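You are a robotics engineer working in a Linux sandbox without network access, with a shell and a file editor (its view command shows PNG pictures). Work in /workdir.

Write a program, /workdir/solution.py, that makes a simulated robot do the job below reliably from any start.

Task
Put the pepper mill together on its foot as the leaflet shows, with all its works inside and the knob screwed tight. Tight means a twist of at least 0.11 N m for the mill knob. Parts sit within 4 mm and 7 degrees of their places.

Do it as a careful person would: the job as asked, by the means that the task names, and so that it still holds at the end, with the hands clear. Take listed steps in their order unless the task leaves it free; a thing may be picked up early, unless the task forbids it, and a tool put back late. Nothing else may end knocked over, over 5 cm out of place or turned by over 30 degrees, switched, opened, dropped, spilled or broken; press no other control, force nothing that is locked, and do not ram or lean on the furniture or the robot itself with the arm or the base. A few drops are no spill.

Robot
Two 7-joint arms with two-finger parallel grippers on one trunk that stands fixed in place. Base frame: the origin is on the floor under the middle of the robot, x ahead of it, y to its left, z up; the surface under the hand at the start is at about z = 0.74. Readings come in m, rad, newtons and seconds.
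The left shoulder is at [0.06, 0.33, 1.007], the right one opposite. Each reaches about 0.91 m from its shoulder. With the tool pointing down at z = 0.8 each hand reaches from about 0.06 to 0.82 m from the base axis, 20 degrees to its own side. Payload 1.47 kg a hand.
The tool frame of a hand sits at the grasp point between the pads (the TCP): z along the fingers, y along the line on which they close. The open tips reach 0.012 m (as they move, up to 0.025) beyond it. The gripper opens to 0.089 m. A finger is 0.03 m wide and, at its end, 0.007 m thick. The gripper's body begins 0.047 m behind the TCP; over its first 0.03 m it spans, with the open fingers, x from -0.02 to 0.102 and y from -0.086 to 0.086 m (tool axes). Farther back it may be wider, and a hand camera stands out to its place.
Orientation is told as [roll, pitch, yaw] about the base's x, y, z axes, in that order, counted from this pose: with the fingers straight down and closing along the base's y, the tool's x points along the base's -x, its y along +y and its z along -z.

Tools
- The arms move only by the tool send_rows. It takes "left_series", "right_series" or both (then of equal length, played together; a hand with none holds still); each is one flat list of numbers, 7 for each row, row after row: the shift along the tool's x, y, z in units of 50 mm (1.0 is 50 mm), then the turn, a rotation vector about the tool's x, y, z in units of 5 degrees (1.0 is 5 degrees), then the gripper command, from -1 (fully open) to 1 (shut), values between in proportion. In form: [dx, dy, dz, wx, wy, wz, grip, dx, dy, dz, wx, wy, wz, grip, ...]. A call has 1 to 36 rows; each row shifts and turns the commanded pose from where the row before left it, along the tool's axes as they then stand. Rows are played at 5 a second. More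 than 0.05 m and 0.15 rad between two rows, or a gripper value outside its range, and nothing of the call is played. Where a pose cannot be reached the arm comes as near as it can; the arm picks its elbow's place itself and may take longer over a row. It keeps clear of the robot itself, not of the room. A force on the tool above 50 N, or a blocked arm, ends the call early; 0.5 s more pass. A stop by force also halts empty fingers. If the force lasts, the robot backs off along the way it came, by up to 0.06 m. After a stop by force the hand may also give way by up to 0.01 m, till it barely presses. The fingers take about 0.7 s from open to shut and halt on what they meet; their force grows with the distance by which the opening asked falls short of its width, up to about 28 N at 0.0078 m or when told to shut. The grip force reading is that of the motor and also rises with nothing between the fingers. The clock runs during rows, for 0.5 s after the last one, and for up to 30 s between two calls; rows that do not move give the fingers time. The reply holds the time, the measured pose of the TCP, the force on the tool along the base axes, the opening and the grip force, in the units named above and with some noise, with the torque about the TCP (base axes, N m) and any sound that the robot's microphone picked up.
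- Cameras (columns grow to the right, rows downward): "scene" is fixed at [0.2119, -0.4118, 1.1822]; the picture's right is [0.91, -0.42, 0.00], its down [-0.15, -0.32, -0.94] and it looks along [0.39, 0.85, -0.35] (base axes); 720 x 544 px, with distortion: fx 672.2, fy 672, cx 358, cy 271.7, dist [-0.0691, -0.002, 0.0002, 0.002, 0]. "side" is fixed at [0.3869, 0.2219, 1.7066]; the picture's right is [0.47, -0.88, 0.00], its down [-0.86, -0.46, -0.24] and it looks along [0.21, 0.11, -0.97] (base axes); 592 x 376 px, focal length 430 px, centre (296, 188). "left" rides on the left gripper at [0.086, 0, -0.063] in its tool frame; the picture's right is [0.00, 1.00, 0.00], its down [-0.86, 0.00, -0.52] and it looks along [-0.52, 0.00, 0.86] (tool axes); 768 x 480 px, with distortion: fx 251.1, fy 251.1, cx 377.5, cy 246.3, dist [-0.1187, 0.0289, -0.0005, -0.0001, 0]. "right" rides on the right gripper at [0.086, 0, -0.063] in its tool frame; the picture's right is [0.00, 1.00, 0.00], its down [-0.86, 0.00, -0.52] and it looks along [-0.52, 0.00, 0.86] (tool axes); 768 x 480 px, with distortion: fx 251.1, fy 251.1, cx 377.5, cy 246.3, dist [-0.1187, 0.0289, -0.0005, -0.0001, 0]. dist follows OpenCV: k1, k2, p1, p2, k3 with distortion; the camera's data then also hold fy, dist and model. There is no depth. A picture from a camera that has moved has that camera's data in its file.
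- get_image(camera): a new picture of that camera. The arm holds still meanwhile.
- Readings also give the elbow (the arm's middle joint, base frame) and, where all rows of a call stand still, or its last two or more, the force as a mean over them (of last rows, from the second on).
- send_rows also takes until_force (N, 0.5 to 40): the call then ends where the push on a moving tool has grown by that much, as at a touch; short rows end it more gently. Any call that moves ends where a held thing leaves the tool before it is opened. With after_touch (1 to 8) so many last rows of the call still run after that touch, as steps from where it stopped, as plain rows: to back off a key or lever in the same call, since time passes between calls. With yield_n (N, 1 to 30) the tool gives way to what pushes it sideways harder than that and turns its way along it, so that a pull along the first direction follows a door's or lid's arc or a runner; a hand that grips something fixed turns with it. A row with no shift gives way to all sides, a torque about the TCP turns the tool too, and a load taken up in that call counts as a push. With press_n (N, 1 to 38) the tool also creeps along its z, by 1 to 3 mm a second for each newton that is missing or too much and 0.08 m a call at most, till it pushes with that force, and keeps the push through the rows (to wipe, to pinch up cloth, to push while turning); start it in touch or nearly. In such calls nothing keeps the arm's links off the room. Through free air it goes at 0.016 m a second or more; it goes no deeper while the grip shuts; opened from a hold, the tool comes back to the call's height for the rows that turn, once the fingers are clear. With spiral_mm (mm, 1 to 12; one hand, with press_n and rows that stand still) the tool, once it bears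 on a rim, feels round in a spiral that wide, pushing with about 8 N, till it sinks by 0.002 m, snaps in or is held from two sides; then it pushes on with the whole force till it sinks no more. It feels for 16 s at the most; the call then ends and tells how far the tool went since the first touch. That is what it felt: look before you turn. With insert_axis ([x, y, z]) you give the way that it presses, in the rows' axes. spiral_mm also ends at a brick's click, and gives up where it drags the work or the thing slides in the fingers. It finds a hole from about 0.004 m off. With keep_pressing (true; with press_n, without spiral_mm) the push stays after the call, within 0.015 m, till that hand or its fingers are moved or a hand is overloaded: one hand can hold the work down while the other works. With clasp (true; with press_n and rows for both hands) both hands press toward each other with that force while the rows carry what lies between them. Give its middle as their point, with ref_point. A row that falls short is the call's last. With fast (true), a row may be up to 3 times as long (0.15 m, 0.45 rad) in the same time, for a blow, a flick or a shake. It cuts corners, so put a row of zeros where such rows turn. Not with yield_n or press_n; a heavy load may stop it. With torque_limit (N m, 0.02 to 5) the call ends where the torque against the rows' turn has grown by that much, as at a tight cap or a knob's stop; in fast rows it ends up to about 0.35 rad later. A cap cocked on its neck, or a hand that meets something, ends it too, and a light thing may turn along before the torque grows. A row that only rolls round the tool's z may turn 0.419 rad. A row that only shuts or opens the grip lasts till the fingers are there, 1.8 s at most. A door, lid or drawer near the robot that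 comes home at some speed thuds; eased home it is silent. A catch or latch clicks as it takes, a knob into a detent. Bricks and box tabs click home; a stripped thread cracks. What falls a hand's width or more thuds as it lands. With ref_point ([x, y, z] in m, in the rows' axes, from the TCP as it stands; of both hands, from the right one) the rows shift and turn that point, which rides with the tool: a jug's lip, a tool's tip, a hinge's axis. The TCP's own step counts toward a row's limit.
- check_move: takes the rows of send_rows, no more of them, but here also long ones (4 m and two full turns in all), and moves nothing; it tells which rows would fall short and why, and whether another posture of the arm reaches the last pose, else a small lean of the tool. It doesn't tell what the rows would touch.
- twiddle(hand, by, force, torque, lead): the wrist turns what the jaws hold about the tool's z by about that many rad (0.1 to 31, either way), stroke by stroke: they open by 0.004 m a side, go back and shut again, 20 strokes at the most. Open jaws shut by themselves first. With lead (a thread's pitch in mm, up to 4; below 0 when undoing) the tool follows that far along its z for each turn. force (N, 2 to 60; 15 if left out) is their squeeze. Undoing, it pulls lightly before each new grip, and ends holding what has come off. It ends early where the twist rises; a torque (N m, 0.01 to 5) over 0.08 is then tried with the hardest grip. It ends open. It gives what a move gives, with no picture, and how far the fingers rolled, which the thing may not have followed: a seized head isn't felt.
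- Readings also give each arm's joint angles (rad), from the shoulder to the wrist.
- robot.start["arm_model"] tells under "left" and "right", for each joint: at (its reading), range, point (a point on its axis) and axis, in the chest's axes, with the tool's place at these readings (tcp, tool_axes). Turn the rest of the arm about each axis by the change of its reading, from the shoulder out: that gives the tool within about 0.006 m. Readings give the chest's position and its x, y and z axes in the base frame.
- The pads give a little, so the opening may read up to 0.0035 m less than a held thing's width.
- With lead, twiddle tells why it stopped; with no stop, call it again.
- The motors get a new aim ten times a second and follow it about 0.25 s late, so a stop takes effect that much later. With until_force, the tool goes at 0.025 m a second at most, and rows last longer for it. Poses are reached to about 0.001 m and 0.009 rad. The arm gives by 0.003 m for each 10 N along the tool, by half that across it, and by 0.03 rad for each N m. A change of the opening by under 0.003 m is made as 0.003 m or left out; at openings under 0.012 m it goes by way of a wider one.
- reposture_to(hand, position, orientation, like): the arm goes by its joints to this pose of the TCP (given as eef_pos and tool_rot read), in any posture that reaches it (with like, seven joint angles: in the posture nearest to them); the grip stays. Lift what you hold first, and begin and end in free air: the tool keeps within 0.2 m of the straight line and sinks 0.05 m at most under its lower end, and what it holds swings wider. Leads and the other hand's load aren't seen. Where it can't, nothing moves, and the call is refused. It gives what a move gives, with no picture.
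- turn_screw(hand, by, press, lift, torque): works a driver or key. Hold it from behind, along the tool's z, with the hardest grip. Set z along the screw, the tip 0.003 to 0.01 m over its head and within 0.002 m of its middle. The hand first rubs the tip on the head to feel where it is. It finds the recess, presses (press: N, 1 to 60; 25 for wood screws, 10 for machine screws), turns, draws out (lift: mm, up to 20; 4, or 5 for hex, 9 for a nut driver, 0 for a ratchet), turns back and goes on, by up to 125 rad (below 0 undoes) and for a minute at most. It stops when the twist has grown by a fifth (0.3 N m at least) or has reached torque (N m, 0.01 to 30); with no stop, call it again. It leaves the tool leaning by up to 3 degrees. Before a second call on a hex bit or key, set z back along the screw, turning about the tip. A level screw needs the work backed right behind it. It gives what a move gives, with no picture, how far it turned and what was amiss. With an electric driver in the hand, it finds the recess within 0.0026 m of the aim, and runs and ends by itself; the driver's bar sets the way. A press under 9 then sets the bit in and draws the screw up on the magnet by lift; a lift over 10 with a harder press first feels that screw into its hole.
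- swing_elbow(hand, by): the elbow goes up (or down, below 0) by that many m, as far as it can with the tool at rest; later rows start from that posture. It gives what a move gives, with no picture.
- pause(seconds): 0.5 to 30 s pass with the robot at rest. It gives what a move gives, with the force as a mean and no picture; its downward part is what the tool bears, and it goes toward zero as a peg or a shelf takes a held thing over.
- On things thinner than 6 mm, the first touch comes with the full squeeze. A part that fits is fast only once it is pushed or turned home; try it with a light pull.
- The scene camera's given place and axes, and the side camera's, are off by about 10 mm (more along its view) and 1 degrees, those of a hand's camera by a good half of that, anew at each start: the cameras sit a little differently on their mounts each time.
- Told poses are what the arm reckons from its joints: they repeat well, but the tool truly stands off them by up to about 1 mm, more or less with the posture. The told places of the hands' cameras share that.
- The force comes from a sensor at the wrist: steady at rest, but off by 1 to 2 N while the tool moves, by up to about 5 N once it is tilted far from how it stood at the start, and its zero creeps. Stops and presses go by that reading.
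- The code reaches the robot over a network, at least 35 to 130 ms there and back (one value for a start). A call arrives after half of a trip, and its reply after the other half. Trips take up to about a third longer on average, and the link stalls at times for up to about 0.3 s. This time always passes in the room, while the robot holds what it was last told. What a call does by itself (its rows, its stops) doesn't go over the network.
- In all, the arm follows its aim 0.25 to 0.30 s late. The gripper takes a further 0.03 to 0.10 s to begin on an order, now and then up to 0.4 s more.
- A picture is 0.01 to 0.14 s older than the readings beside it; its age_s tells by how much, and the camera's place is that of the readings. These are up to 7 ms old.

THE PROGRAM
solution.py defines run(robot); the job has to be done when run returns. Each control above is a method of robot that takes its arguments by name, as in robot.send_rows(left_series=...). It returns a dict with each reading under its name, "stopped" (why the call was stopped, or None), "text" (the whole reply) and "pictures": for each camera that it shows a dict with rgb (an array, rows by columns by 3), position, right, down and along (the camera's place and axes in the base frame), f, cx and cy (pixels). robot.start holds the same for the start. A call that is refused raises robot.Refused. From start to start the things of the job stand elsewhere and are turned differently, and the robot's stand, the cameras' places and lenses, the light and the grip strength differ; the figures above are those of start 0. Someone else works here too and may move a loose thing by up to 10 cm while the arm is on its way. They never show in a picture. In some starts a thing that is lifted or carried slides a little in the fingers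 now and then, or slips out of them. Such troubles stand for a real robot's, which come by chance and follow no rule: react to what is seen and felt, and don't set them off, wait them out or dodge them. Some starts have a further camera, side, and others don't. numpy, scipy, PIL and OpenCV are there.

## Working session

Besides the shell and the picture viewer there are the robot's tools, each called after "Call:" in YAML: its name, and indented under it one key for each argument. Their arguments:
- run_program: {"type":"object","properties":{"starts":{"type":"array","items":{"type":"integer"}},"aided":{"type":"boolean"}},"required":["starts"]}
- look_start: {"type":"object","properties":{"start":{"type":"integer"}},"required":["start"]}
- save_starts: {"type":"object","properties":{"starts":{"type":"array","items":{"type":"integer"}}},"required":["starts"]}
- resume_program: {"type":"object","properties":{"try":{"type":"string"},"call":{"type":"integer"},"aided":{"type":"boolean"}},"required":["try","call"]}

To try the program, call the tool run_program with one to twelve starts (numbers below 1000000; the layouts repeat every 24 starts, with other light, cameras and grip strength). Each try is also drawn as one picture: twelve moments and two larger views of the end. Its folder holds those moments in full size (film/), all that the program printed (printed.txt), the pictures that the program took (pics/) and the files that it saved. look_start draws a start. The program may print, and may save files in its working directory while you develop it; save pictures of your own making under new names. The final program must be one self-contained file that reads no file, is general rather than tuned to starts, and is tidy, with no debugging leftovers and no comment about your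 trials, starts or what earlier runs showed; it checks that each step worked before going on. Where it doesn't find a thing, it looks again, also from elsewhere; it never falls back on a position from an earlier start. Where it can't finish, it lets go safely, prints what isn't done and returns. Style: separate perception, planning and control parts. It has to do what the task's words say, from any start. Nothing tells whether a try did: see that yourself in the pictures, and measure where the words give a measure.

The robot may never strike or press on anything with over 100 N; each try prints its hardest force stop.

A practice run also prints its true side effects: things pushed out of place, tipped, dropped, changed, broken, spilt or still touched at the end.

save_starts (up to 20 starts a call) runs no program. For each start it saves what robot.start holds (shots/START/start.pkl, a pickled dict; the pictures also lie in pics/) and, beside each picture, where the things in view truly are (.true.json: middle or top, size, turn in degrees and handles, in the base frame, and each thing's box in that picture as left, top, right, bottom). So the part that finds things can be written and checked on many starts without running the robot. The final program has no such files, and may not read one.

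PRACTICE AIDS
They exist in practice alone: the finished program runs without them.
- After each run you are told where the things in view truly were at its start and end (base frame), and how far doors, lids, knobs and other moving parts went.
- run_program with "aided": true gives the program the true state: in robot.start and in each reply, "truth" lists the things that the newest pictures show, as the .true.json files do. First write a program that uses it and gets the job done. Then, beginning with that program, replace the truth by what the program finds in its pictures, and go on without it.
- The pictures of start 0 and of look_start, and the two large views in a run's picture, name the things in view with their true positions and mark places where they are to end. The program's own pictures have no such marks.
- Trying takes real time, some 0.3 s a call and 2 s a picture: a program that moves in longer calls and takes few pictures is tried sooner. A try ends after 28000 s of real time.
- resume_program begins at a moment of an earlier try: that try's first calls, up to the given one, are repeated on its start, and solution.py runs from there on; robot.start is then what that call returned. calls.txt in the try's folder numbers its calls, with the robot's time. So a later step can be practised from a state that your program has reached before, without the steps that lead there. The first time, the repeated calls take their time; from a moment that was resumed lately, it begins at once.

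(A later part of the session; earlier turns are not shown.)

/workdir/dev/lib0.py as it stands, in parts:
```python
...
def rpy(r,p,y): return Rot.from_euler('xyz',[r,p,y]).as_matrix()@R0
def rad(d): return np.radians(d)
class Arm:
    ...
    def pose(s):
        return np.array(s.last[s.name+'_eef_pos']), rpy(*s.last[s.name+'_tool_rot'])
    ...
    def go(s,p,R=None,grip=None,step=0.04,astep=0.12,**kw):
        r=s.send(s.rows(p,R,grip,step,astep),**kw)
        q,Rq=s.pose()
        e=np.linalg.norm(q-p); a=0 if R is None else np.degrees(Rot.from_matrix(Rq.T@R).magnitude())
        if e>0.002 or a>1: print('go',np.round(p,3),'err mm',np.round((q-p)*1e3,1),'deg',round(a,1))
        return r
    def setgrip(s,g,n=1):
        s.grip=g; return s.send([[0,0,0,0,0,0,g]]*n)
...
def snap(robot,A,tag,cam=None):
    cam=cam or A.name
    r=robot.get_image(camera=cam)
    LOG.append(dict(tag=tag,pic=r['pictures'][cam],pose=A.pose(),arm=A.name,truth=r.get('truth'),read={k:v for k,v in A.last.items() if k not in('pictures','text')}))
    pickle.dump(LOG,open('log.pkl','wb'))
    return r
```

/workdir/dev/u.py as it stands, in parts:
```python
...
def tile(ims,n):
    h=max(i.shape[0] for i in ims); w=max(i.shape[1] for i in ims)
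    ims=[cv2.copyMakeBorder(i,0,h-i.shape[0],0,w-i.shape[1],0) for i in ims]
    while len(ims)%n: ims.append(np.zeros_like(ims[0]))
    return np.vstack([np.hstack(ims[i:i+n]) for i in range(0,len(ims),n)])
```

View /workdir/dev/m1.png

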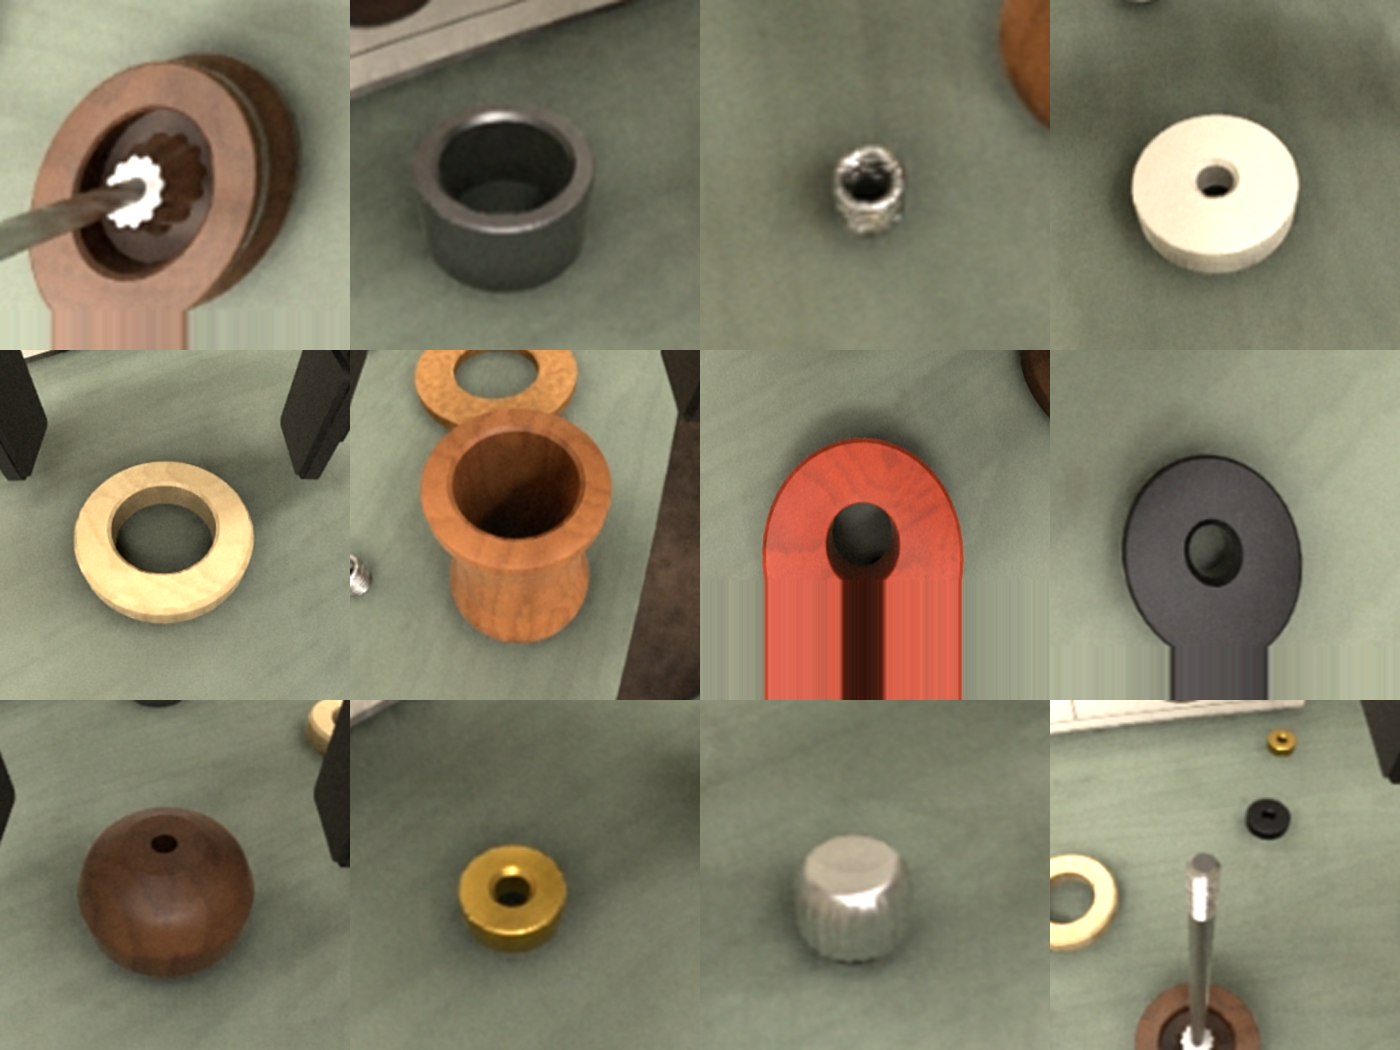

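```bash
cd /workdir; cat dev/lib0.py > solution.py; cat >> solution.py <<'E'
def tip(gap): return 0.012+np.sqrt(0.055**2-(gap/2-0.0089)**2)-0.04204
def gcmd(gap): return float(np.clip(1-2*gap/0.0888,-1,1))
#name, dia, corner height above part bottom, pick yaw
P=[('ring burr',.032,.0095,-20),('mill spring',.014,.007,-90),('shaft guide',.031,.002,-100),('maple band',.057,.002,-20),('mill barrel',.055,.04,-75),
   ('mill collar',.051,.007,-25),('drive disc',.028,.002,-65),('mill head',.057,.008,-30),('brass spacer',.02,.002,-45)]
out=open('out.txt','w')
def pr(*a): print(*a,file=out,flush=True)
def run(robot):
    L=Arm(robot,'left'); Rr=Arm(robot,'right')
    T={t['name']:np.array(t['centre']) for t in robot.start['truth']}
    Rr.go([0.35,-0.35,1.05],rpy(0,0,rad(-30))); L.last=Rr.last
    rows=L.rows([0.95,0.1,0.9],rpy(0,rad(-38),rad(-30)))
    pr(robot.check_move(left_series=[float(v) for r in rows for v in r]))
    rows=L.rows([0.6,0.1,0.9],rpy(0,rad(-38),rad(-60)))
    pr(robot.check_move(left_series=[float(v) for r in rows for v in r]))
    def tr(n):
        r=robot.get_image(camera='side'); r2=robot.get_image(camera='scene')
        for t in r['truth']+r2['truth']:
            if t['name']==n: return t
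    for name,dia,hc,yaw in P:
        c=np.array(tr(name)['centre']) if tr(name) else T[name]
        R=rpy(0,rad(-38),rad(yaw)); off=np.array([0.015,0,tip(dia)])
        at=lambda x,y,z,R: np.array([x,y,z])-R@off
        L.go(at(c[0],c[1],0.97,R),R,grip=gcmd(dia+0.016))
        L.go(at(c[0],c[1],0.77+hc,R),R)
        L.go(at(c[0],c[1],0.74+hc,R),R,step=0.008); p0=L.pose()[0]
        pr(name,'err',np.round((p0-at(c[0],c[1],0.74+hc,R))*1e3,1),'q',L.last['left_joint angles'])
        snap(robot,L,name+' open')
        L.setgrip(1,3); pr(' gap',L.last['left_finger_gap'],L.last['left_gripper_force'],L.last['left_contact_force'],'drift',np.round((L.pose()[0]-p0)*1e3,1))
        snap(robot,L,name+' shut')
        L.go(at(c[0],c[1],0.95+hc,R),R)
        snap(robot,L,name+' lifted')
        f=np.array(tr('mill foot')['centre'])
        R=rpy(0,rad(-38),rad(-60))
        L.go(at(f[0],f[1],0.95+hc,R),R); L.go(at(f[0],f[1],0.92+hc,R),R,step=0.01);L.go(at(f[0],f[1],0.92+hc,R),R)
        snap(robot,L,name+' over')
        t=tr(name); pr(' held',t and (t['centre'],t['tilt']),'foot',f)
        r=L.go(at(f[0],f[1],0.755+hc,R),R,step=0.005,until_force=3)
        q,Rq=L.pose(); pr(' bottom',np.round(q+Rq@off-[0,0,hc],4),r['stopped'],r['left_contact_force'])
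        snap(robot,L,name+' down')
        L.setgrip(gcmd(dia+0.016),3)
        b=L.pose()[0]; back=R@[0,0,-1.]; back[2]=0; back/=np.linalg.norm(back)
        L.go(b+back*0.06+[0,0,0.02],R,step=0.015)
        snap(robot,L,name+' placed')
        L.go(b+back*0.06+[0,0,0.97-b[2]],R)
        t=tr(name); t2=tr('mill foot'); pr(' end',t and (t['centre'],t['foot_top_z'],t['tilt']),'foot',t2['centre'],t2['tilt'])
E
```

```text
(no output)
```

Call:
run_program:
  starts: [1]
  aided: true

```text
start 1: the program ran to its end; ended at 209 s after 273 calls; force stops 0; side effects: none; picture: runs/006_start1/film.png
truly, at the start (base frame, m): mill foot middle [0.532, 0.23, 0.827], turned 71.0 degrees; ring burr middle [0.722, 0.357, 0.749], turned -155.0 degrees; mill spring middle [0.59, 0.01, 0.748], turned 41.0 degrees; shaft guide middle [0.581, 0.08, 0.744], turned 31.0 degrees; maple band middle [0.626, 0.288, 0.746], turned -43.0 degrees; mill barrel middle [0.529, -0.016, 0.775], turned 94.0 degrees; mill collar middle [0.537, 0.335, 0.748], turned -92.0 degrees; drive disc middle [0.665, 0.161, 0.744], turned -91.0 degrees; mill head middle [0.575, 0.435, 0.759], turned -138.0 degrees; brass spacer middle [0.729, 0.134, 0.744], turned 134.0 degrees; mill knob middle [0.712, 0.589, 0.75], turned -117.0 degrees; cork collar middle [0.58, -0.118, 0.744], turned -90.0 degrees; clamp knob middle [0.555, -0.21, 0.749], turned -90.0 degrees; rim pad middle [0.73, -0.128, 0.744], turned -90.0 degrees; clamp knob middle [0.555, -0.276, 0.749], turned -90.0 degrees; tea light holder middle [0.61, 0.667, 0.749], turned -90.0 degrees
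truly, at the end (base frame, m): mill foot middle [0.533, 0.23, 0.827], turned 71.0 degrees; maple band middle [0.533, 0.231, 0.776], turned -83.0 degrees; mill barrel middle [0.533, 0.23, 0.817], turned 108.0 degrees; mill collar middle [0.533, 0.23, 0.854], turned -128.0 degrees; mill head middle [0.533, 0.23, 0.881], turned -168.0 degrees; brass spacer middle [0.729, 0.134, 0.744], turned 134.0 degrees; mill knob middle [0.712, 0.589, 0.75], turned -117.0 degrees; pepper mill leaflet middle [0.83, 0.314, 0.887], turned -91.0 degrees; clamp knob middle [0.555, -0.276, 0.749], turned -90.0 degrees; clamp knob middle [0.555, -0.21, 0.749], turned -90.0 degrees; cork collar middle [0.58, -0.118, 0.744], turned -90.0 degrees
truly, parts that move: gift box inner wall turns from 90 (shut) to 0 (open) degrees: 0 at the start, 0 to 0 on the way, 0 at the end; gift box wall top turns from 90 (shut) to 0 (open) degrees: -0 at the start, -0 to -0 on the way, -0 at the end
STOPPED stopped in row 34 (left hand): the force on the tool changed by as much as was asked; the commanded pose now lies on the row's line, as far along as the tool got
go [0.53  0.233 0.793] err mm [0.2 1.  5.8] deg 0.6
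STOPPED stopped in row 32 (left hand): the force on the tool changed by as much as was asked; the commanded pose now lies on the row's line, as far along as the tool got
go [0.53  0.234 0.791] err mm [ 0.2  0.3 18.3] deg 0.6
STOPPED stopped in row 29 (left hand): the force on the tool changed by as much as was asked; the commanded pose now lies on the row's line, as far along as the tool got
go [0.53  0.234 0.786] err mm [ 0.2  0.4 35.2] deg 0.2
STOPPED stopped in row 32 (left hand): the force on the tool changed by as much as was asked; the commanded pose now lies on the row's line, as far along as the tool got
go [0.531 0.232 0.783] err mm [ 0.2  1.1 14. ] deg 0.5
STOPPED stopped in row 31 (left hand): the force on the tool changed by as much as was asked; the commanded pose now lies on the row's line, as far along as the tool got
go [0.531 0.232 0.821] err mm [ 0.2  0.8 26.5] deg 0.1
STOPPED stopped in row 17 (left hand): the force on the tool changed by as much as was asked; the commanded pose now lies on the row's line, as far along as the tool got
go [0.531 0.233 0.789] err mm [ 0.5 -0.  90.2] deg 0.3
STOPPED stopped in row 14 (left hand): the force on the tool changed by as much as was asked; the commanded pose now lies on the row's line, as far along as the tool got
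go [0.53  0.234 0.786] err mm [  0.3   1.  107.6] deg 0.4
STOPPED stopped in row 14 (left hand): the force on the tool changed by as much as was asked; the commanded pose now lies on the row's line, as far along as the tool got
go [0.531 0.232 0.789] err mm [  0.9  -0.  106.4] deg 0.2
STOPPED stopped in row 4 (left hand): the arm was blocked (forearm on something outside); the commanded pose is now the measured one
go [0.726 0.137 0.771] err mm [11.9 -1.4 37.6] deg 2.6
go [0.726 0.137 0.981] err mm [-0.2  0.5 -2. ] deg 0.6
STOPPED stopped in row 4 (left hand): the force on the tool changed by as much as was asked; the commanded pose now lies on the row's line, as far along as the tool got
go [0.531 0.233 0.786] err mm [  0.5   0.  157.4] deg 0.3
go [0.502 0.286 0.965] err mm [-1.5 -0.6 -2.2] deg 0.2
```

```bash
cd /workdir; cat $(ls -d runs/* | tail -1)/out.txt | cut -c1-700
```

```text
{'stopped': None, 'text': 'left hand would fall short: row 14, 15, 16 (row 14: the arm is stretched; short by 0.018 m and 0.017 rad; no clear posture reaches the last pose from here)', 'left hand would fall short': 'row 14, 15, 16 (row 14: the arm is stretched; short by 0.018 m and 0.017 rad; no clear posture reaches the last pose from here)', 'truth': [{'name': 'mill foot', 'centre': [0.532, 0.23, 0.827], 'size': [0.058, 0.058, 0.175], 'yaw': 71.0, 'tilt': 0, 'foot_top_z': [0.74, 0.915]}, {'name': 'ring burr', 'centre': [0.722, 0.357, 0.749], 'size': [0.032, 0.032, 0.018], 'yaw': -155.0, 'tilt': 0, 'foot_top_z': [0.74, 0.758]}, {'name': 'mill spring', 'centre': [0.59, 0.01, 0.748], 'size': 
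{'stopped': None, 'text': 'every row is in reach', 'every row is in reach': '', 'truth': [{'name': 'mill foot', 'centre': [0.532, 0.23, 0.827], 'size': [0.058, 0.058, 0.175], 'yaw': 71.0, 'tilt': 0, 'foot_top_z': [0.74, 0.915]}, {'name': 'ring burr', 'centre': [0.722, 0.357, 0.749], 'size': [0.032, 0.032, 0.018], 'yaw': -155.0, 'tilt': 0, 'foot_top_z': [0.74, 0.758]}, {'name': 'mill spring', 'centre': [0.59, 0.01, 0.748], 'size': [0.014, 0.014, 0.016], 'yaw': 41.0, 'tilt': 0, 'foot_top_z': [0.74, 0.756]}, {'name': 'shaft guide', 'centre': [0.581, 0.08, 0.744], 'size': [0.031, 0.031, 0.009], 'yaw': 31.0, 'tilt': 0, 'foot_top_z': [0.74, 0.749]}, {'name': 'maple band', 'centre': [0.626, 0.288, 
ring burr err [0.4 0.1 0.2] q [-0.482, 0.75, 0.525, 1.902, 0.675, -0.045, 1.918]
 gap 0.0318 21.9 [-0.3, 0.0, 0.6] drift [-0.2  0.1 -0.3]
 held ([0.532, 0.23, 0.929], 0) foot [0.532 0.23  0.827]
 bottom [0.5323 0.2311 0.7607] stopped in row 34 (left hand): the force on the tool changed by as much as was asked; the commanded pose now lies on the row's line, as far along as the tool got [-0.2, 0.4, 0.9]
 end ([0.532, 0.231, 0.769], [0.76, 0.778], 0) foot [0.532, 0.231, 0.827] 0
mill spring err [ 0.4  0.1 -0.1] q [-0.061, 0.735, 0.531, 1.836, 0.611, 0.501, 1.363]
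 gap 0.0137 22.1 [-0.4, 0.1, 0.1] drift [-0.3  0.1 -0.2]
 held ([0.532, 0.231, 0.929], 0) foot [0.532 0.231 0.827]
 bottom [0.5323 0.2312 0.7733] stopped in row 32 (left hand): the force on the tool changed by as much as was asked; the commanded pose now lies on the row's line, as far along as the tool got [-0.2, 0.1, 0.5]
 end ([0.532, 0.231, 0.782], [0.774, 0.79], 0) foot [0.532, 0.231, 0.827] 0
shaft guide err [-0.9 -0.3 -0.1] q [-0.134, 0.695, 0.443, 1.845, 0.607, 0.719, 1.131]
 gap 0.0307 21.4 [-0.2, 0.0, 0.4] drift [1.  0.4 0.2]
 held ([0.532, 0.23, 0.924], 0) foot [0.532 0.231 0.827]
 bottom [0.5322 0.2314 0.7902] stopped in row 29 (left hand): the force on the tool changed by as much as was asked; the commanded pose now lies on the row's line, as far along as the tool got [-0.2, 0.1, 1.4]
 end ([0.532, 0.231, 0.794], [0.79, 0.799], 0) foot [0.532, 0.231, 0.827] 0
maple band err [ 0.2  0.4 -0.7] q [-0.754, 0.815, 0.984, 2.234, 0.873, -0.445, 1.681]
 gap 0.0562 22.0 [-0.4, 0.4, 0.7] drift [-0.2 -0.2 -0.1]
 held ([0.532, 0.231, 0.926], 0) foot [0.532 0.231 0.827]
 bottom [0.5323 0.2321 0.769 ] stopped in row 32 (left hand): the force on the tool changed by as much as was asked; the commanded pose now lies on the row's line, as far along as the tool got [-0.5, 0.4, 1.2]
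 end ([0.533, 0.232, 0.776], [0.77, 0.782], 0) foot [0.532, 0.231, 0.827] 0
mill barrel err [ 0.7  0.7 -0.5] q [-0.005, 0.524, 0.635, 2.121, 0.956, 0.194, 1.417]
 gap 0.0474 21.5 [-0.7, 0.2, 0.8] drift [-1.  -0.6 -0.2]
 held ([0.532, 0.231, 0.956], 0) foot [0.532 0.231 0.827]
 bottom [0.5322 0.2318 0.7815] stopped in row 31 (left hand): the force on the tool changed by as much as was asked; the commanded pose now lies on the row's line, as far along as the tool got [-0.8, 0.0, 0.7]
 end ([0.532, 0.232, 0.817], [0.782, 0.852], 0) foot [0.532, 0.231, 0.827] 0
mill collar err [-0.8  0.9 -0.4] q [-0.176, 0.29, 0.162, 2.377, 2.047, 0.265, 0.681]
 gap 0.0503 21.8 [-0.4, 0.3, 1.0] drift [ 0.  -0.3  0.7]
 held ([0.533, 0.23, 0.929], 0) foot [0.532 0.231 0.827]
 bottom [0.5325 0.2309 0.8452] stopped in row 17 (left hand): the force on the tool changed by as much as was asked; the commanded pose now lies on the row's line, as far along as the tool got [-0.7, 0.3, 1.3]
 end ([0.533, 0.23, 0.854], [0.846, 0.862], 0) foot [0.532, 0.231, 0.827] 0
drive disc err [0.3 0.2 0.7] q [-0.105, 0.679, 0.312, 1.847, 0.948, 0.45, 1.281]
 gap 0.0281 21.9 [-1.2, 0.3, 0.7] drift [-0.9 -0.1 -0.1]
 held ([0.533, 0.231, 0.924], 0) foot [0.532 0.231 0.827]
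 bottom [0.5322 0.2321 0.8626] stopped in row 14 (left hand): the force on the tool changed by as much as was asked; the commanded pose now lies on the row's line, as far along as the tool got [-0.8, 0.0, 1.3]
 end ([0.533, 0.231, 0.866], [0.862, 0.87], 0) foot [0.532, 0.231, 0.827] 0
mill head err [-0.2 -1.  -0.4] q [-0.321, 0.401, 0.045, 2.227, 1.517, 0.442, 0.934]
 gap 0.0562 21.5 [-0.6, 0.2, 0.9] drift [0.  0.  0.2]
 held ([0.532, 0.231, 0.939], 0) foot [0.532 0.231 0.827]
 bottom [0.5329 0.231  0.8614] stopped in row 14 (left hand): the force on the tool changed by as much as was asked; the commanded pose now lies on the row's line, as far along as the tool got [-0.7, 0.4, 1.0]
 end ([0.533, 0.231, 0.881], [0.862, 0.9], 0) foot [0.532, 0.231, 0.827] 0
brass spacer err [11.9 -1.4 37.6] q [-0.017, 0.761, 0.356, 1.691, 0.791, 0.169, 1.766]
 gap 0.0 17.6 [-0.8, 0.4, 0.6] drift [ 0.1  0.1 -0.2]
 held ([0.729, 0.134, 0.744], 0) foot [0.533 0.23  0.827]
 bottom [0.5336 0.2301 0.9124] stopped in row 4 (left hand): the force on the tool changed by as much as was asked; the commanded pose now lies on the row's line, as far along as the tool got [-0.6, 0.3, 0.7]
 end ([0.729, 0.134, 0.744], [0.74, 0.748], 0) foot [0.533, 0.23, 0.827] 0
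```

```bash
cd /workdir; cat > dev/kin0.py <<'E'
import numpy as np
from scipy.spatial.transform import Rotation as Rot
def skew(a): return np.array([[0,-a[2],a[1]],[a[2],0,-a[0]],[-a[1],a[0],0]])
class Kin:
    def __init__(s,start,side):
        m=start['arm_model'][side]
        C=np.array(start['chest axes']).T; o=np.array(start['chest position'])
        s.q0=np.array(m['at']); s.lim=np.array(m['range'])
        s.pt=np.array(m['point'])@C.T+o; s.ax=np.array(m['axis'])@C.T; s.ax/=np.linalg.norm(s.ax,axis=1)[:,None]
        s.tcp=C@m['tcp']+o; s.Rt=Rot.from_matrix(C@np.array(m['tool_axes']).T).as_matrix()
        s.K=[skew(a) for a in s.ax]; s.K2=[k@k for k in s.K]
    def fk(s,q):
        R=np.eye(3); t=np.zeros(3); P=np.empty((7,3)); A=np.empty((7,3))
        for i in range(7):
            P[i]=R@s.pt[i]+t; A[i]=R@s.ax[i]
            d=q[i]-s.q0[i]; R=R@(np.eye(3)+np.sin(d)*s.K[i]+(1-np.cos(d))*s.K2[i]); t=P[i]-R@s.pt[i]
        return R@s.tcp+t,R@s.Rt,P,A
    def ik(s,q,p,Rg,w=np.ones(7),n=30):
        q=np.array(q,float)
        for _ in range(n):
            x,R,P,A=s.fk(q)
            e=np.r_[p-x,Rot.from_matrix(Rg@R.T).as_rotvec()*0.3]
            if e@e<1e-9: break
            J=np.vstack([np.cross(A,x-P).T,A.T*0.3])
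            q=np.clip(q+w*(J.T@np.linalg.solve((J*w)@J.T+1e-4*np.eye(6),e)),s.lim[:,0],s.lim[:,1])
        return q,np.linalg.norm(e)
    def line(s,q,p,Rg,n=20,**k):
        x,R,_,_=s.fk(q); rv=Rot.from_matrix(R.T@Rg).as_rotvec()
        for f in np.arange(1,n+1)/n:
            q,e=s.ik(q,x+(p-x)*f,R@Rot.from_rotvec(rv*f).as_matrix(),**k)
        return q,e
E
cat > /tmp/a.py <<'E'
import sys; sys.path.insert(0,'dev')
from u import *; from kin0 import *
np.set_printoptions(precision=3,suppress=True,linewidth=150)
st=pickle.load(open('shots/1/start.pkl','rb')); K=Kin(st,'left')
L=pickle.load(open('runs/006_start1/log.pkl','rb'))
for a,b in zip(L[:20],L[1:20]):
    qa=np.array(a['read']['left_joint angles']); qb=np.array(b['read']['left_joint angles'])
    x,R,P,A=K.fk(qb)
    if np.abs(qa-qb).max()<0.02: continue
    q,e=K.line(qa,x,R)
    print(b['tag'].ljust(20),'fk err',(x-b['pose'][0])*1e3,'q',qb,'dq pred',q-qb)
E
python3 /tmp/a.py
```

```text
ring burr lifted     fk err [-0.074  0.191 -0.399] q [-0.264  0.286  0.201  1.873  0.517  0.428  2.292] dq pred [-0.035  0.002  0.038  0.002 -0.021 -0.005  0.014]
ring burr over       fk err [ 0.57  -0.533  0.875] q [-0.368 -0.138  0.372  2.347  0.934  0.796  1.461] dq pred [ 0.032  0.001 -0.03   0.001 -0.004 -0.003  0.003]
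ring burr down       fk err [-0.107 -0.975  0.134] q [-0.312  0.26   0.407  2.382  1.318  0.445  0.96 ] dq pred [-0.017  0.002  0.018  0.    -0.004 -0.004  0.002]
ring burr placed     fk err [ 0.173 -0.12   0.501] q [-0.405  0.12   0.328  2.482  1.227  0.597  0.942] dq pred [-0.005  0.     0.005  0.    -0.    -0.001  0.   ]
mill spring open     fk err [0.389 0.125 0.036] q [-0.061  0.735  0.531  1.836  0.611  0.501  1.363] dq pred [ 0.13  -0.038 -0.149 -0.017  0.159  0.057 -0.095]
mill spring lifted   fk err [-0.707 -1.294  0.064] q [-0.108  0.363  0.543  1.738  0.552  0.902  1.646] dq pred [ 0.011 -0.002 -0.013 -0.001  0.006  0.002 -0.004]
mill spring over     fk err [ 0.045 -0.097  0.337] q [-0.353 -0.14   0.36   2.358  0.939  0.778  1.459] dq pred [-0.026 -0.001  0.025 -0.     0.004  0.003 -0.002]
mill spring down     fk err [ 0.408 -0.495  0.507] q [-0.356  0.234  0.436  2.386  1.269  0.476  0.991] dq pred [ 0.034 -0.003 -0.036 -0.001  0.007  0.008 -0.004]
mill spring placed   fk err [-0.431 -0.09  -0.288] q [-0.438  0.084  0.361  2.491  1.189  0.606  0.988] dq pred [-0.005  0.     0.005  0.    -0.    -0.     0.   ]
shaft guide open     fk err [ 0.154 -0.162  0.117] q [-0.134  0.695  0.443  1.845  0.607  0.719  1.131] dq pred [ 0.042 -0.011 -0.049 -0.004  0.043  0.016 -0.025]
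shaft guide lifted   fk err [ 0.086 -0.468  0.474] q [-0.164  0.342  0.438  1.723  0.581  1.126  1.382] dq pred [-0.017  0.003  0.021  0.001 -0.008 -0.003  0.005]
shaft guide over     fk err [-0.067 -0.74  -0.241] q [-0.3   -0.124  0.314  2.361  0.934  0.766  1.456] dq pred [-0.017 -0.001  0.016 -0.     0.002  0.002 -0.001]
shaft guide down     fk err [0.141 0.024 0.249] q [-0.262  0.19   0.337  2.393  1.257  0.508  1.033] dq pred [-0.011  0.001  0.011  0.    -0.002 -0.002  0.001]
shaft guide placed   fk err [ 0.223 -0.141  0.089] q [-0.344  0.051  0.258  2.487  1.162  0.642  1.023] dq pred [-0.004  0.     0.004  0.    -0.    -0.     0.   ]
maple band open      fk err [-0.192  0.268 -0.241] q [-0.754  0.815  0.984  2.234  0.873 -0.445  1.681] dq pred [ 0.675 -0.282 -0.766 -0.218  1.297  0.517 -0.97 ]
```

View /workdir/runs/006_start1/film.png

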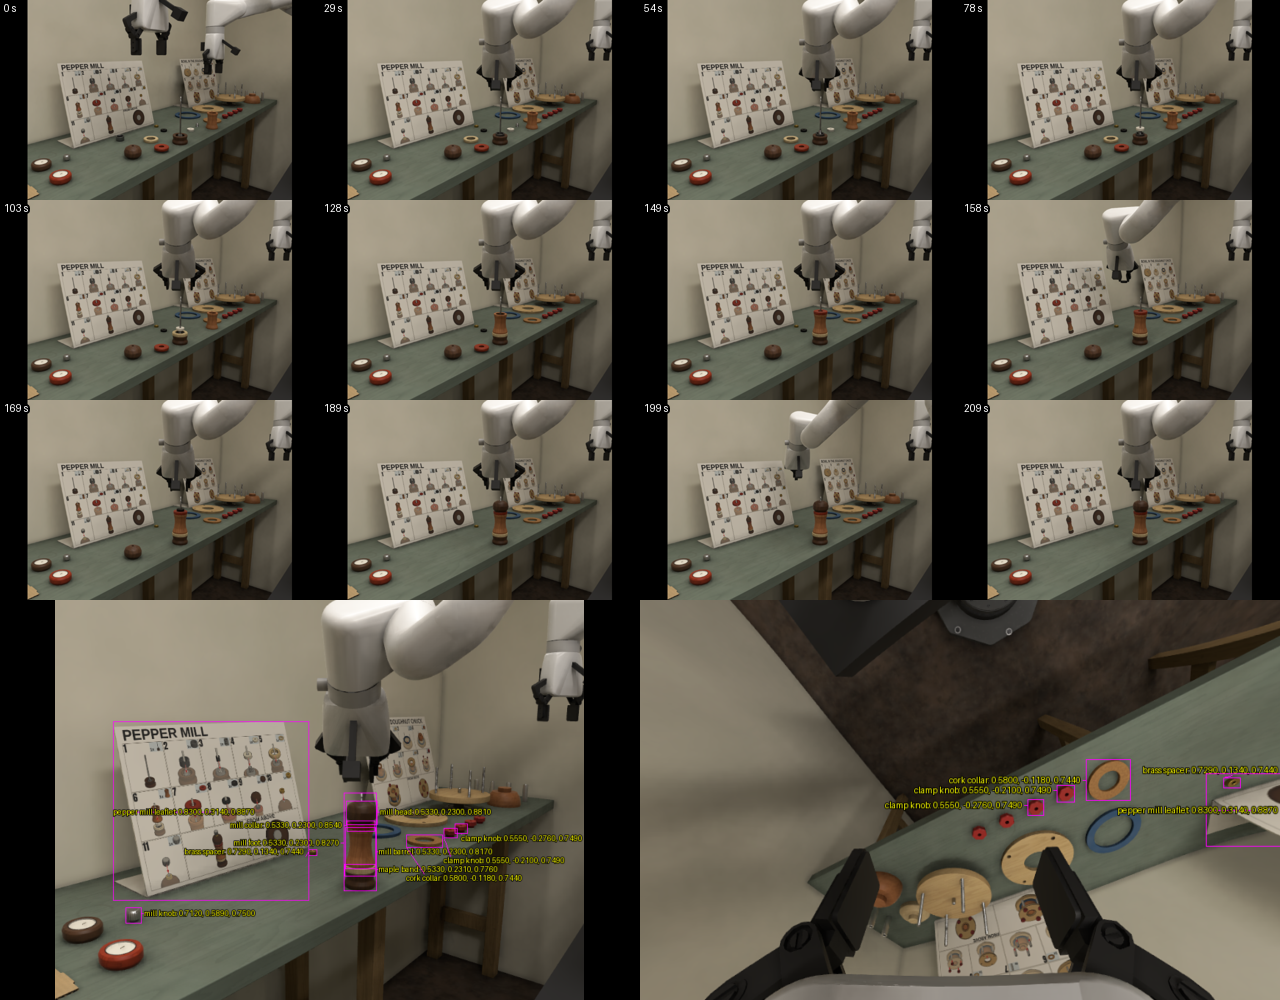

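```bash
cd /workdir; sed -n 236,248p runs/006_start1/calls.txt; cat dev/lib0.py dev/kin0.py > solution.py; cat >> solution.py <<'E'
def tip(gap): return 0.012+np.sqrt(0.055**2-(gap/2-0.0089)**2)-0.04204
def gcmd(gap): return float(np.clip(1-2*gap/0.0888,-1,1))
out=open('out.txt','w')
def pr(*a): print(*a,file=out,flush=True)
def brief(r): return ' | '.join(l for l in r['text'].split('\n') if not l.startswith(('right_','chest','left_elbow','truth')))[:900]
def run(robot):
    L=Arm(robot,'left'); Rr=Arm(robot,'right')
    pr(list(robot.start.keys()))
    def tr(n):
        r=robot.get_image(camera='side'); r2=robot.get_image(camera='scene')
        for t in r['truth']+r2['truth']:
            if t['name']==n: return t
    L.grip=gcmd(0.04)
    for name,dia,hc,yaw,c in [('brass spacer',.02,.002,-45,[0.729,0.134]),('mill knob',.022,.006,-45,[0.712,0.589])]:
        R=rpy(0,0,rad(yaw)); off=np.array([0.0,0,tip(dia)])
        at=lambda x,y,z,R: np.array([x,y,z])-R@off
        L.setgrip(gcmd(dia+0.016),2)
        t0=L.last['t']
        L.last=robot.reposture_to(hand='left',position=list(at(c[0],c[1],0.95,R)),orientation=[0,0,rad(yaw)],like=[0.2,0.5,0,1.6,0,1.1,2.3]); pr(t0,brief(L.last))
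        L.go(at(c[0],c[1],0.77+hc,R),R)
        L.go(at(c[0],c[1],0.74+hc,R),R,step=0.008)
        L.setgrip(1,3); pr(' gap',L.last['left_finger_gap'])
        snap(robot,L,name+' shut')
        L.go(at(c[0],c[1],0.95+hc,R),R)
        f=[0.5328,0.2303]
        R=rpy(0,0,rad(-45))
        L.go(at(f[0],f[1],0.95+hc,R),R); L.go(at(f[0],f[1],0.92+hc,R),R,step=0.01);L.go(at(f[0],f[1],0.92+hc,R),R)
        snap(robot,L,name+' over')
        r=L.go(at(f[0],f[1],0.89+hc,R),R,step=0.002,until_force=3)
        q,Rq=L.pose(); pr(' bottom',np.round(q+Rq@off-[0,0,hc],4),r['stopped'],r['left_contact_force'])
        if name=='mill knob': break
        L.setgrip(gcmd(dia+0.016),3)
        L.go(at(f[0],f[1],0.95+hc,R),R)
    pr('CALL MARK',L.last['t'])
    for i in range(4):
        L.last=robot.twiddle(hand='left',by=6.28,lead=1.0,force=15,torque=0.15); pr(brief(L.last))
        pr(tr('mill knob'),tr('mill foot'))
E
```

```text
236 186.6 s send_rows
237 188.2 s send_rows
238 188.3 s get_image
239 189.3 s send_rows
240 189.3 s get_image
241 189.4 s get_image
242 189.5 s get_image
243 189.5 s get_image
244 189.6 s get_image
245 189.6 s get_image
246 189.7 s get_image
247 189.7 s get_image
248 191.9 s send_rows
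```

Call:
resume_program:
  try: "runs/006_start1"
  call: 239
  aided: true

```text
start 1: the program crashed; ended at 191 s after 2 calls; force stops 0; side effects: none; picture: runs/007_start1/film.png
truly, at the start (base frame, m): mill foot middle [0.532, 0.23, 0.827], turned 71.0 degrees; ring burr middle [0.722, 0.357, 0.749], turned -155.0 degrees; mill spring middle [0.59, 0.01, 0.748], turned 41.0 degrees; shaft guide middle [0.581, 0.08, 0.744], turned 31.0 degrees; maple band middle [0.626, 0.288, 0.746], turned -43.0 degrees; mill barrel middle [0.529, -0.016, 0.775], turned 94.0 degrees; mill collar middle [0.537, 0.335, 0.748], turned -92.0 degrees; drive disc middle [0.665, 0.161, 0.744], turned -91.0 degrees; mill head middle [0.575, 0.435, 0.759], turned -138.0 degrees; brass spacer middle [0.729, 0.134, 0.744], turned 134.0 degrees; mill knob middle [0.712, 0.589, 0.75], turned -117.0 degrees; cork collar middle [0.58, -0.118, 0.744], turned -90.0 degrees; clamp knob middle [0.555, -0.21, 0.749], turned -90.0 degrees; rim pad middle [0.73, -0.128, 0.744], turned -90.0 degrees; clamp knob middle [0.555, -0.276, 0.749], turned -90.0 degrees; tea light holder middle [0.61, 0.667, 0.749], turned -90.0 degrees
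truly, at the end (base frame, m): mill foot middle [0.532, 0.231, 0.827], turned 71.0 degrees; ring burr middle [0.533, 0.231, 0.769], turned 165.0 degrees; mill spring middle [0.532, 0.231, 0.782], turned 70.0 degrees; shaft guide middle [0.533, 0.231, 0.794], turned 71.0 degrees; maple band middle [0.533, 0.232, 0.776], turned -83.0 degrees; mill barrel middle [0.533, 0.231, 0.817], turned 108.0 degrees; mill collar middle [0.533, 0.231, 0.854], turned -127.0 degrees; drive disc middle [0.533, 0.231, 0.866], turned -85.0 degrees; mill head middle [0.533, 0.231, 0.881], turned -167.0 degrees; brass spacer middle [0.729, 0.134, 0.744], turned 134.0 degrees; mill knob middle [0.712, 0.589, 0.75], turned -117.0 degrees; pepper mill leaflet middle [0.83, 0.314, 0.887], turned -91.0 degrees; clamp knob middle [0.555, -0.276, 0.749], turned -90.0 degrees; clamp knob middle [0.555, -0.21, 0.749], turned -90.0 degrees; cork collar middle [0.58, -0.118, 0.744], turned -90.0 degrees
truly, parts that move: gift box inner wall turns from 90 (shut) to 0 (open) degrees: 0 at the start, 0 to 0 on the way, 0 at the end; gift box wall top turns from 90 (shut) to 0 (open) degrees: -0 at the start, -0 to -0 on the way, -0 at the end
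Traceback (most recent call last):
  File "solution.py", line 92, in run
    L.last=robot.reposture_to(hand='left',position=list(at(c[0],c[1],0.95,R)),orientation=[0,0,rad(yaw)],like=[0.2,0.5,0,1.6,0,1.1,2.3]); pr(t0,brief(L.last))
           ~~~~~~~~~~~~~~~~~~^^^^^^^^^^^^^^^^^^^^^^^^^^^^^^^^^^^^^^^^^^^^^^^^^^^^^^^^^^^^^^^^^^^^^^^^^^^^^^^^^^^^^^^^^^^^^^^^^^^^^^^^^^^
Refused: it found no way there; nothing moved
```

```bash
cd /workdir; cat $(ls -d runs/* | tail -1)/out.txt | cut -c1-900
```

```text
['stopped', 'text', 't', 'left_eef_pos', 'left_tool_rot', 'left_contact_force', 'left_wrist_torque', 'left_finger_gap', 'left_gripper_force', 'left_joint angles', 'left_elbow', 'right_eef_pos', 'right_tool_rot', 'right_contact_force', 'right_wrist_torque', 'right_finger_gap', 'right_gripper_force', 'right_joint angles', 'right_elbow', "left joints allow a turn about the tool's z of", 'chest position', 'chest axes', 'truth', 'pictures', 'arm_model']
```

```bash
cd /workdir; python3 - <<'E'
s=open('solution.py').read()
old=s[s.index("        L.last=robot.reposture_to("):s.index("        L.go(at(c[0],c[1],0.77+hc,R),R)")]
new='''        K=Kin(robot.start,'left')
        for lift in (0,0.05,0.1):
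            if lift: L.go(L.pose()[0]+[0,0,0.05])
            done=False
            for z in (0.95,1.0,1.05):
              q,e=K.line(np.array(L.last['left_joint angles']),at(c[0],c[1],z,R),R)
              try:
                t0=L.last['t']
                L.last=robot.reposture_to(hand='left',position=list(at(c[0],c[1],z,R)),orientation=[0,0,rad(yaw)],like=list(q)); pr(lift,z,q,e,t0,brief(L.last)); done=True; break
              except robot.Refused as ex: pr(lift,z,q,e,ex)
            if done: break
        L.go(at(c[0],c[1],0.97,R),R)
'''
open('solution.py','w').write(s.replace(old,new))
E
```

```text
(no output)
```

Call:
resume_program:
  try: "runs/006_start1"
  call: 239
  aided: true

```text
start 1: the program ran to its end; ended at 335 s after 68 calls; force stops 0; side effects: none; picture: runs/008_start1/film.png
truly, at the start (base frame, m): mill foot middle [0.532, 0.23, 0.827], turned 71.0 degrees; ring burr middle [0.722, 0.357, 0.749], turned -155.0 degrees; mill spring middle [0.59, 0.01, 0.748], turned 41.0 degrees; shaft guide middle [0.581, 0.08, 0.744], turned 31.0 degrees; maple band middle [0.626, 0.288, 0.746], turned -43.0 degrees; mill barrel middle [0.529, -0.016, 0.775], turned 94.0 degrees; mill collar middle [0.537, 0.335, 0.748], turned -92.0 degrees; drive disc middle [0.665, 0.161, 0.744], turned -91.0 degrees; mill head middle [0.575, 0.435, 0.759], turned -138.0 degrees; brass spacer middle [0.729, 0.134, 0.744], turned 134.0 degrees; mill knob middle [0.712, 0.589, 0.75], turned -117.0 degrees; cork collar middle [0.58, -0.118, 0.744], turned -90.0 degrees; clamp knob middle [0.555, -0.21, 0.749], turned -90.0 degrees; rim pad middle [0.73, -0.128, 0.744], turned -90.0 degrees; clamp knob middle [0.555, -0.276,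 0.749], turned -90.0 degrees; tea light holder middle [0.61, 0.667, 0.749], turned -90.0 degrees
truly, at the end (base frame, m): mill foot middle [0.526, 0.233, 0.827], turned -152.0 degrees; maple band middle [0.525, 0.232, 0.776], turned 54.0 degrees; mill barrel middle [0.526, 0.233, 0.817], turned -115.0 degrees; mill collar middle [0.526, 0.233, 0.854], turned 10.0 degrees; mill head middle [0.525, 0.232, 0.881], turned -30.0 degrees; brass spacer middle [0.526, 0.233, 0.904], turned -89.0 degrees; mill knob middle [0.526, 0.233, 0.92], turned -116.0 degrees; pepper mill leaflet middle [0.83, 0.314, 0.887], turned -91.0 degrees; clamp knob middle [0.555, -0.276, 0.749], turned -90.0 degrees; clamp knob middle [0.555, -0.21, 0.749], turned -90.0 degrees; cork collar middle [0.58, -0.118, 0.744], turned -90.0 degrees
truly, parts that move: gift box inner wall turns from 90 (shut) to 0 (open) degrees: 0 at the start, 0 to 0 on the way, 0 at the end; gift box wall top turns from 90 (shut) to 0 (open) degrees: -0 at the start, -0 to -0 on the way, -0 at the end; gift box front wall turns from 90 (shut) to 0 (open) degrees: -0 at the start, -0 to -0 on the way, -0 at the end; gift box right front ear turns from 90 (shut) to 0 (open) degrees: -0 at the start, -0 to -0 on the way, -0 at the end; gift box left front ear turns from 90 (shut) to 0 (open) degrees: -0 at the start, -0 to -0 on the way, -0 at the end
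go [0.729 0.134 0.995] err mm [-10.1   6.3   2.4] deg 1.8
go [0.729 0.134 0.977] err mm [ -2.    0.3 -22.2] deg 0.2
STOPPED stopped in row 13 (left hand): the force on the tool changed by as much as was asked; the commanded pose now lies on the row's line, as far along as the tool got
go [0.533 0.23  0.917] err mm [ 0.3 -0.3  8.6] deg 0.1
go [0.712 0.589 0.995] err mm [-14.7 -28.4   6.6] deg 0.0
go [0.712 0.589 0.981] err mm [ -1.5  -0.4 -46.5] deg 0.1
STOPPED stopped in row 5 (left hand): the force on the tool changed by as much as was asked; the commanded pose now lies on the row's line, as far along as the tool got
go [0.533 0.23  0.921] err mm [-0.8  0.  24. ] deg 0.0
```

```bash
cd /workdir; tail -n +2 $(ls -d runs/* | tail -1)/out.txt | cut -c1-900
```

```text
0 0.95 [ 0.27951622  1.14663211  0.0521154   0.24154695 -0.0488648   1.74803697
  2.64802838] 0.008712229255863301 it found no way there; nothing moved
0 1.0 [ 0.27706147  0.73840972  0.01681451  0.86511741 -0.01186373  1.53078215
  2.64662865] 0.02951419005716347 it found no way there; nothing moved
0 1.05 [ 0.25606322  0.71003911  0.07656077  0.78735865 -0.05452214  1.64151234
  2.66745049] 0.08089007586704013 it found no way there; nothing moved
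0.05 0.95 [ 0.27776668  1.14223096  0.06574937  0.24983707 -0.06146409  1.74469083
  2.65009542] 0.008848794728696834 it found no way there; nothing moved
0.05 1.0 [ 0.28360914  1.0934517   0.01509189  0.21133193 -0.01438242  1.83289074
  2.64341722] 0.03705612720118494 it found no way there; nothing moved
0.05 1.05 [ 0.2926448   1.20198272  0.04602122 -0.05236    -0.05214155  2.0436365
  2.64591636] 0.05860511997367443 it found no way there; nothing moved
0.1 0.95 [ 0.2750895   1.12193671  0.07373756  0.287601   -0.06800867  1.72857463
  2.65224165] 0.00941835513112565 it found no way there; nothing moved
0.1 1.0 [ 0.2835182   1.09778622  0.01773501  0.20327742 -0.0169735   1.83654693
  2.64382842] 0.036697636689094225 it found no way there; nothing moved
0.1 1.05 [ 0.27368702  0.74532379  0.03864266  0.64823558 -0.0319377   1.74450826
  2.65299986] 0.2149744362689634 it found no way there; nothing moved
 gap 0.02
 bottom [0.5331 0.23   0.8986] stopped in row 13 (left hand): the force on the tool changed by as much as was asked; the commanded pose now lies on the row's line, as far along as the tool got [-0.6, 0.7, 0.7]
0 0.95 [-0.34800497  1.01560554 -0.11878211  0.48981589  0.10222467  1.63615091
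  1.95151313] 0.015798202233585423 it found no way there; nothing moved
0 1.0 [-0.37628     0.94100304 -0.00935838  0.4410209   0.0085223   1.75679806
  1.97595056] 0.1815787681336934 it found no way there; nothing moved
0 1.05 [-0.37133065  0.68442701 -0.01686618  0.84538332  0.01154238  1.60734855
  1.97181103] 0.06707630684637167 it found no way there; nothing moved
0.05 0.95 [-0.34895283  1.01551057 -0.11503696  0.48982828  0.09899782  1.63604871
  1.9523412 ] 0.015792815649481245 it found no way there; nothing moved
0.05 1.0 [-0.3763511   0.84063679 -0.00533436  0.6805736   0.0040647   1.61634277
  1.97631573] 0.04006214955691415 it found no way there; nothing moved
0.05 1.05 [-0.37953043  1.17508085 -0.01049071 -0.05236     0.01154427  2.01569967
  1.97641734] 0.06626175667703572 it found no way there; nothing moved
0.1 0.95 [-0.33793698  0.8966736  -0.10321759  0.71017385  0.0815692   1.5280656
  1.94831192] 0.012716532690676317 it found no way there; nothing moved
0.1 1.0 [-0.38040649  1.32837802 -0.00776877 -0.05236     0.00902647  2.02149083
  1.97791084] 0.033060338512137785 it found no way there; nothing moved
0.1 1.05 [-0.38197657  1.17510101 -0.03103683 -0.05236     0.03418853  2.01578066
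  1.97353418] 0.0662934016762472 it found no way there; nothing moved
 gap 0.0218
 bottom [0.532  0.2303 0.914 ] stopped in row 5 (left hand): the force on the tool changed by as much as was asked; the commanded pose now lies on the row's line, as far along as the tool got [-0.9, 0.5, 0.2]
CALL MARK 232.8
t: 251.6 | left_eef_pos: [0.5316, 0.2297, 0.9439] | left_tool_rot: [-0.005, 0.0, 2.358] | left_contact_force: [-0.5, 0.7, 0.0] | left_mean force: [-0.53, 0.63, 0.05] | left_wrist_torque: [-0.08, -0.07, 0.02] | left_finger_gap: 0.0329 | left_gripper_force: 0.1 | left_joint angles: [0.332, 0.063, -0.122, 2.035, 0.003, 1.04, -0.576] | fingers rolled: 6.283 | strokes: 3
{'name': 'mill knob', 'centre': [0.531, 0.23, 0.923], 'size': [0.022, 0.022, 0.02], 'yaw': -117.0, 'tilt': 0, 'foot_top_z': [0.913, 0.932]} {'name': 'mill foot', 'centre': [0.531, 0.23, 0.827], 'size': [0.058, 0.058, 0.175], 'yaw': 25.0, 'tilt': 0, 'foot_top_z': [0.74, 0.915]}
t: 278.6 | left_eef_pos: [0.5317, 0.229, 0.9425] | left_tool_rot: [-0.002, 0.002, 2.356] | left_contact_force: [-0.5, 0.6, 0.0] | left_mean force: [-0.51, 0.65, -0.05] | left_wrist_torque: [-0.08, -0.08, 0.01] | left_finger_gap: 0.0329 | left_gripper_force: 0.1 | left_joint angles: [0.229, 0.065, -0.017, 2.039, 0.0, 1.035, -0.574] | fingers rolled: 6.283 | strokes: 4
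{'name': 'mill knob', 'centre': [0.531, 0.229, 0.922], 'size': [0.022, 0.022, 0.02], 'yaw': -117.0, 'tilt': 0, 'foot_top_z': [0.912, 0.931]} {'name': 'mill foot', 'centre': [0.531, 0.229, 0.827], 'size': [0.058, 0.058, 0.175], 'yaw': -27.0, 'tilt': 0, 'foot_top_z': [0.74, 0.915]}
t: 306.7 | left_eef_pos: [0.5313, 0.2293, 0.9423] | left_tool_rot: [0.0, 0.009, 2.363] | left_contact_force: [-0.5, 0.5, -0.2] | left_mean force: [-0.69, 0.46, -0.13] | left_wrist_torque: [-0.07, -0.08, 0.01] | left_finger_gap: 0.0329 | left_gripper_force: 0.2 | left_joint angles: [0.169, 0.061, 0.04, 2.044, 0.002, 1.03, -0.571] | fingers rolled: 6.283 | strokes: 4
{'name': 'mill knob', 'centre': [0.527, 0.231, 0.921], 'size': [0.022, 0.022, 0.02], 'yaw': -116.0, 'tilt': 0, 'foot_top_z': [0.911, 0.931]} {'name': 'mill foot', 'centre': [0.527, 0.231, 0.827], 'size': [0.058, 0.058, 0.175], 'yaw': -65.0, 'tilt': 0, 'foot_top_z': [0.74, 0.915]}
t: 334.7 | left_eef_pos: [0.531, 0.2288, 0.9416] | left_tool_rot: [-0.006, 0.01, 2.361] | left_contact_force: [-0.8, 0.6, 0.0] | left_mean force: [-1.01, 0.53, -0.01] | left_wrist_torque: [-0.07, -0.13, 0.01] | left_finger_gap: 0.0329 | left_gripper_force: 0.1 | left_joint angles: [0.138, 0.058, 0.075, 2.053, -0.003, 1.019, -0.565] | fingers rolled: 6.283 | strokes: 4
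{'name': 'mill knob', 'centre': [0.526, 0.233, 0.92], 'size': [0.022, 0.022, 0.02], 'yaw': -116.0, 'tilt': 0, 'foot_top_z': [0.91, 0.93]} {'name': 'mill foot', 'centre': [0.526, 0.233, 0.827], 'size': [0.058, 0.058, 0.175], 'yaw': -152.0, 'tilt': 0, 'foot_top_z': [0.74, 0.915]}
```

```bash
cd /workdir; cat > /tmp/a.py <<'E'
import sys; sys.path.insert(0,'dev')
from u import *
L={l['tag']:l for l in pickle.load(open('runs/006_start1/log.pkl','rb'))}
def c(t,x0=250,x1=520,y0=130,y1=400,s=1.45):
    im=L[t]['pic']['rgb'][y0:y1,x0:x1,::-1][::-1,::-1]
    return cv2.resize(np.clip(im*1.4,0,255).astype(np.uint8),None,fx=s,fy=s,interpolation=cv2.INTER_CUBIC)
ts=['mill spring open','mill spring over','ring burr over','shaft guide over','drive disc open','drive disc over','mill head over','mill barrel over','mill spring placed','maple band placed','mill collar over','drive disc placed']
cv2.imwrite('dev/m1.png',tile([c(t) for t in ts],4))
E
python3 /tmp/a.py
```

```text
(no output)
```

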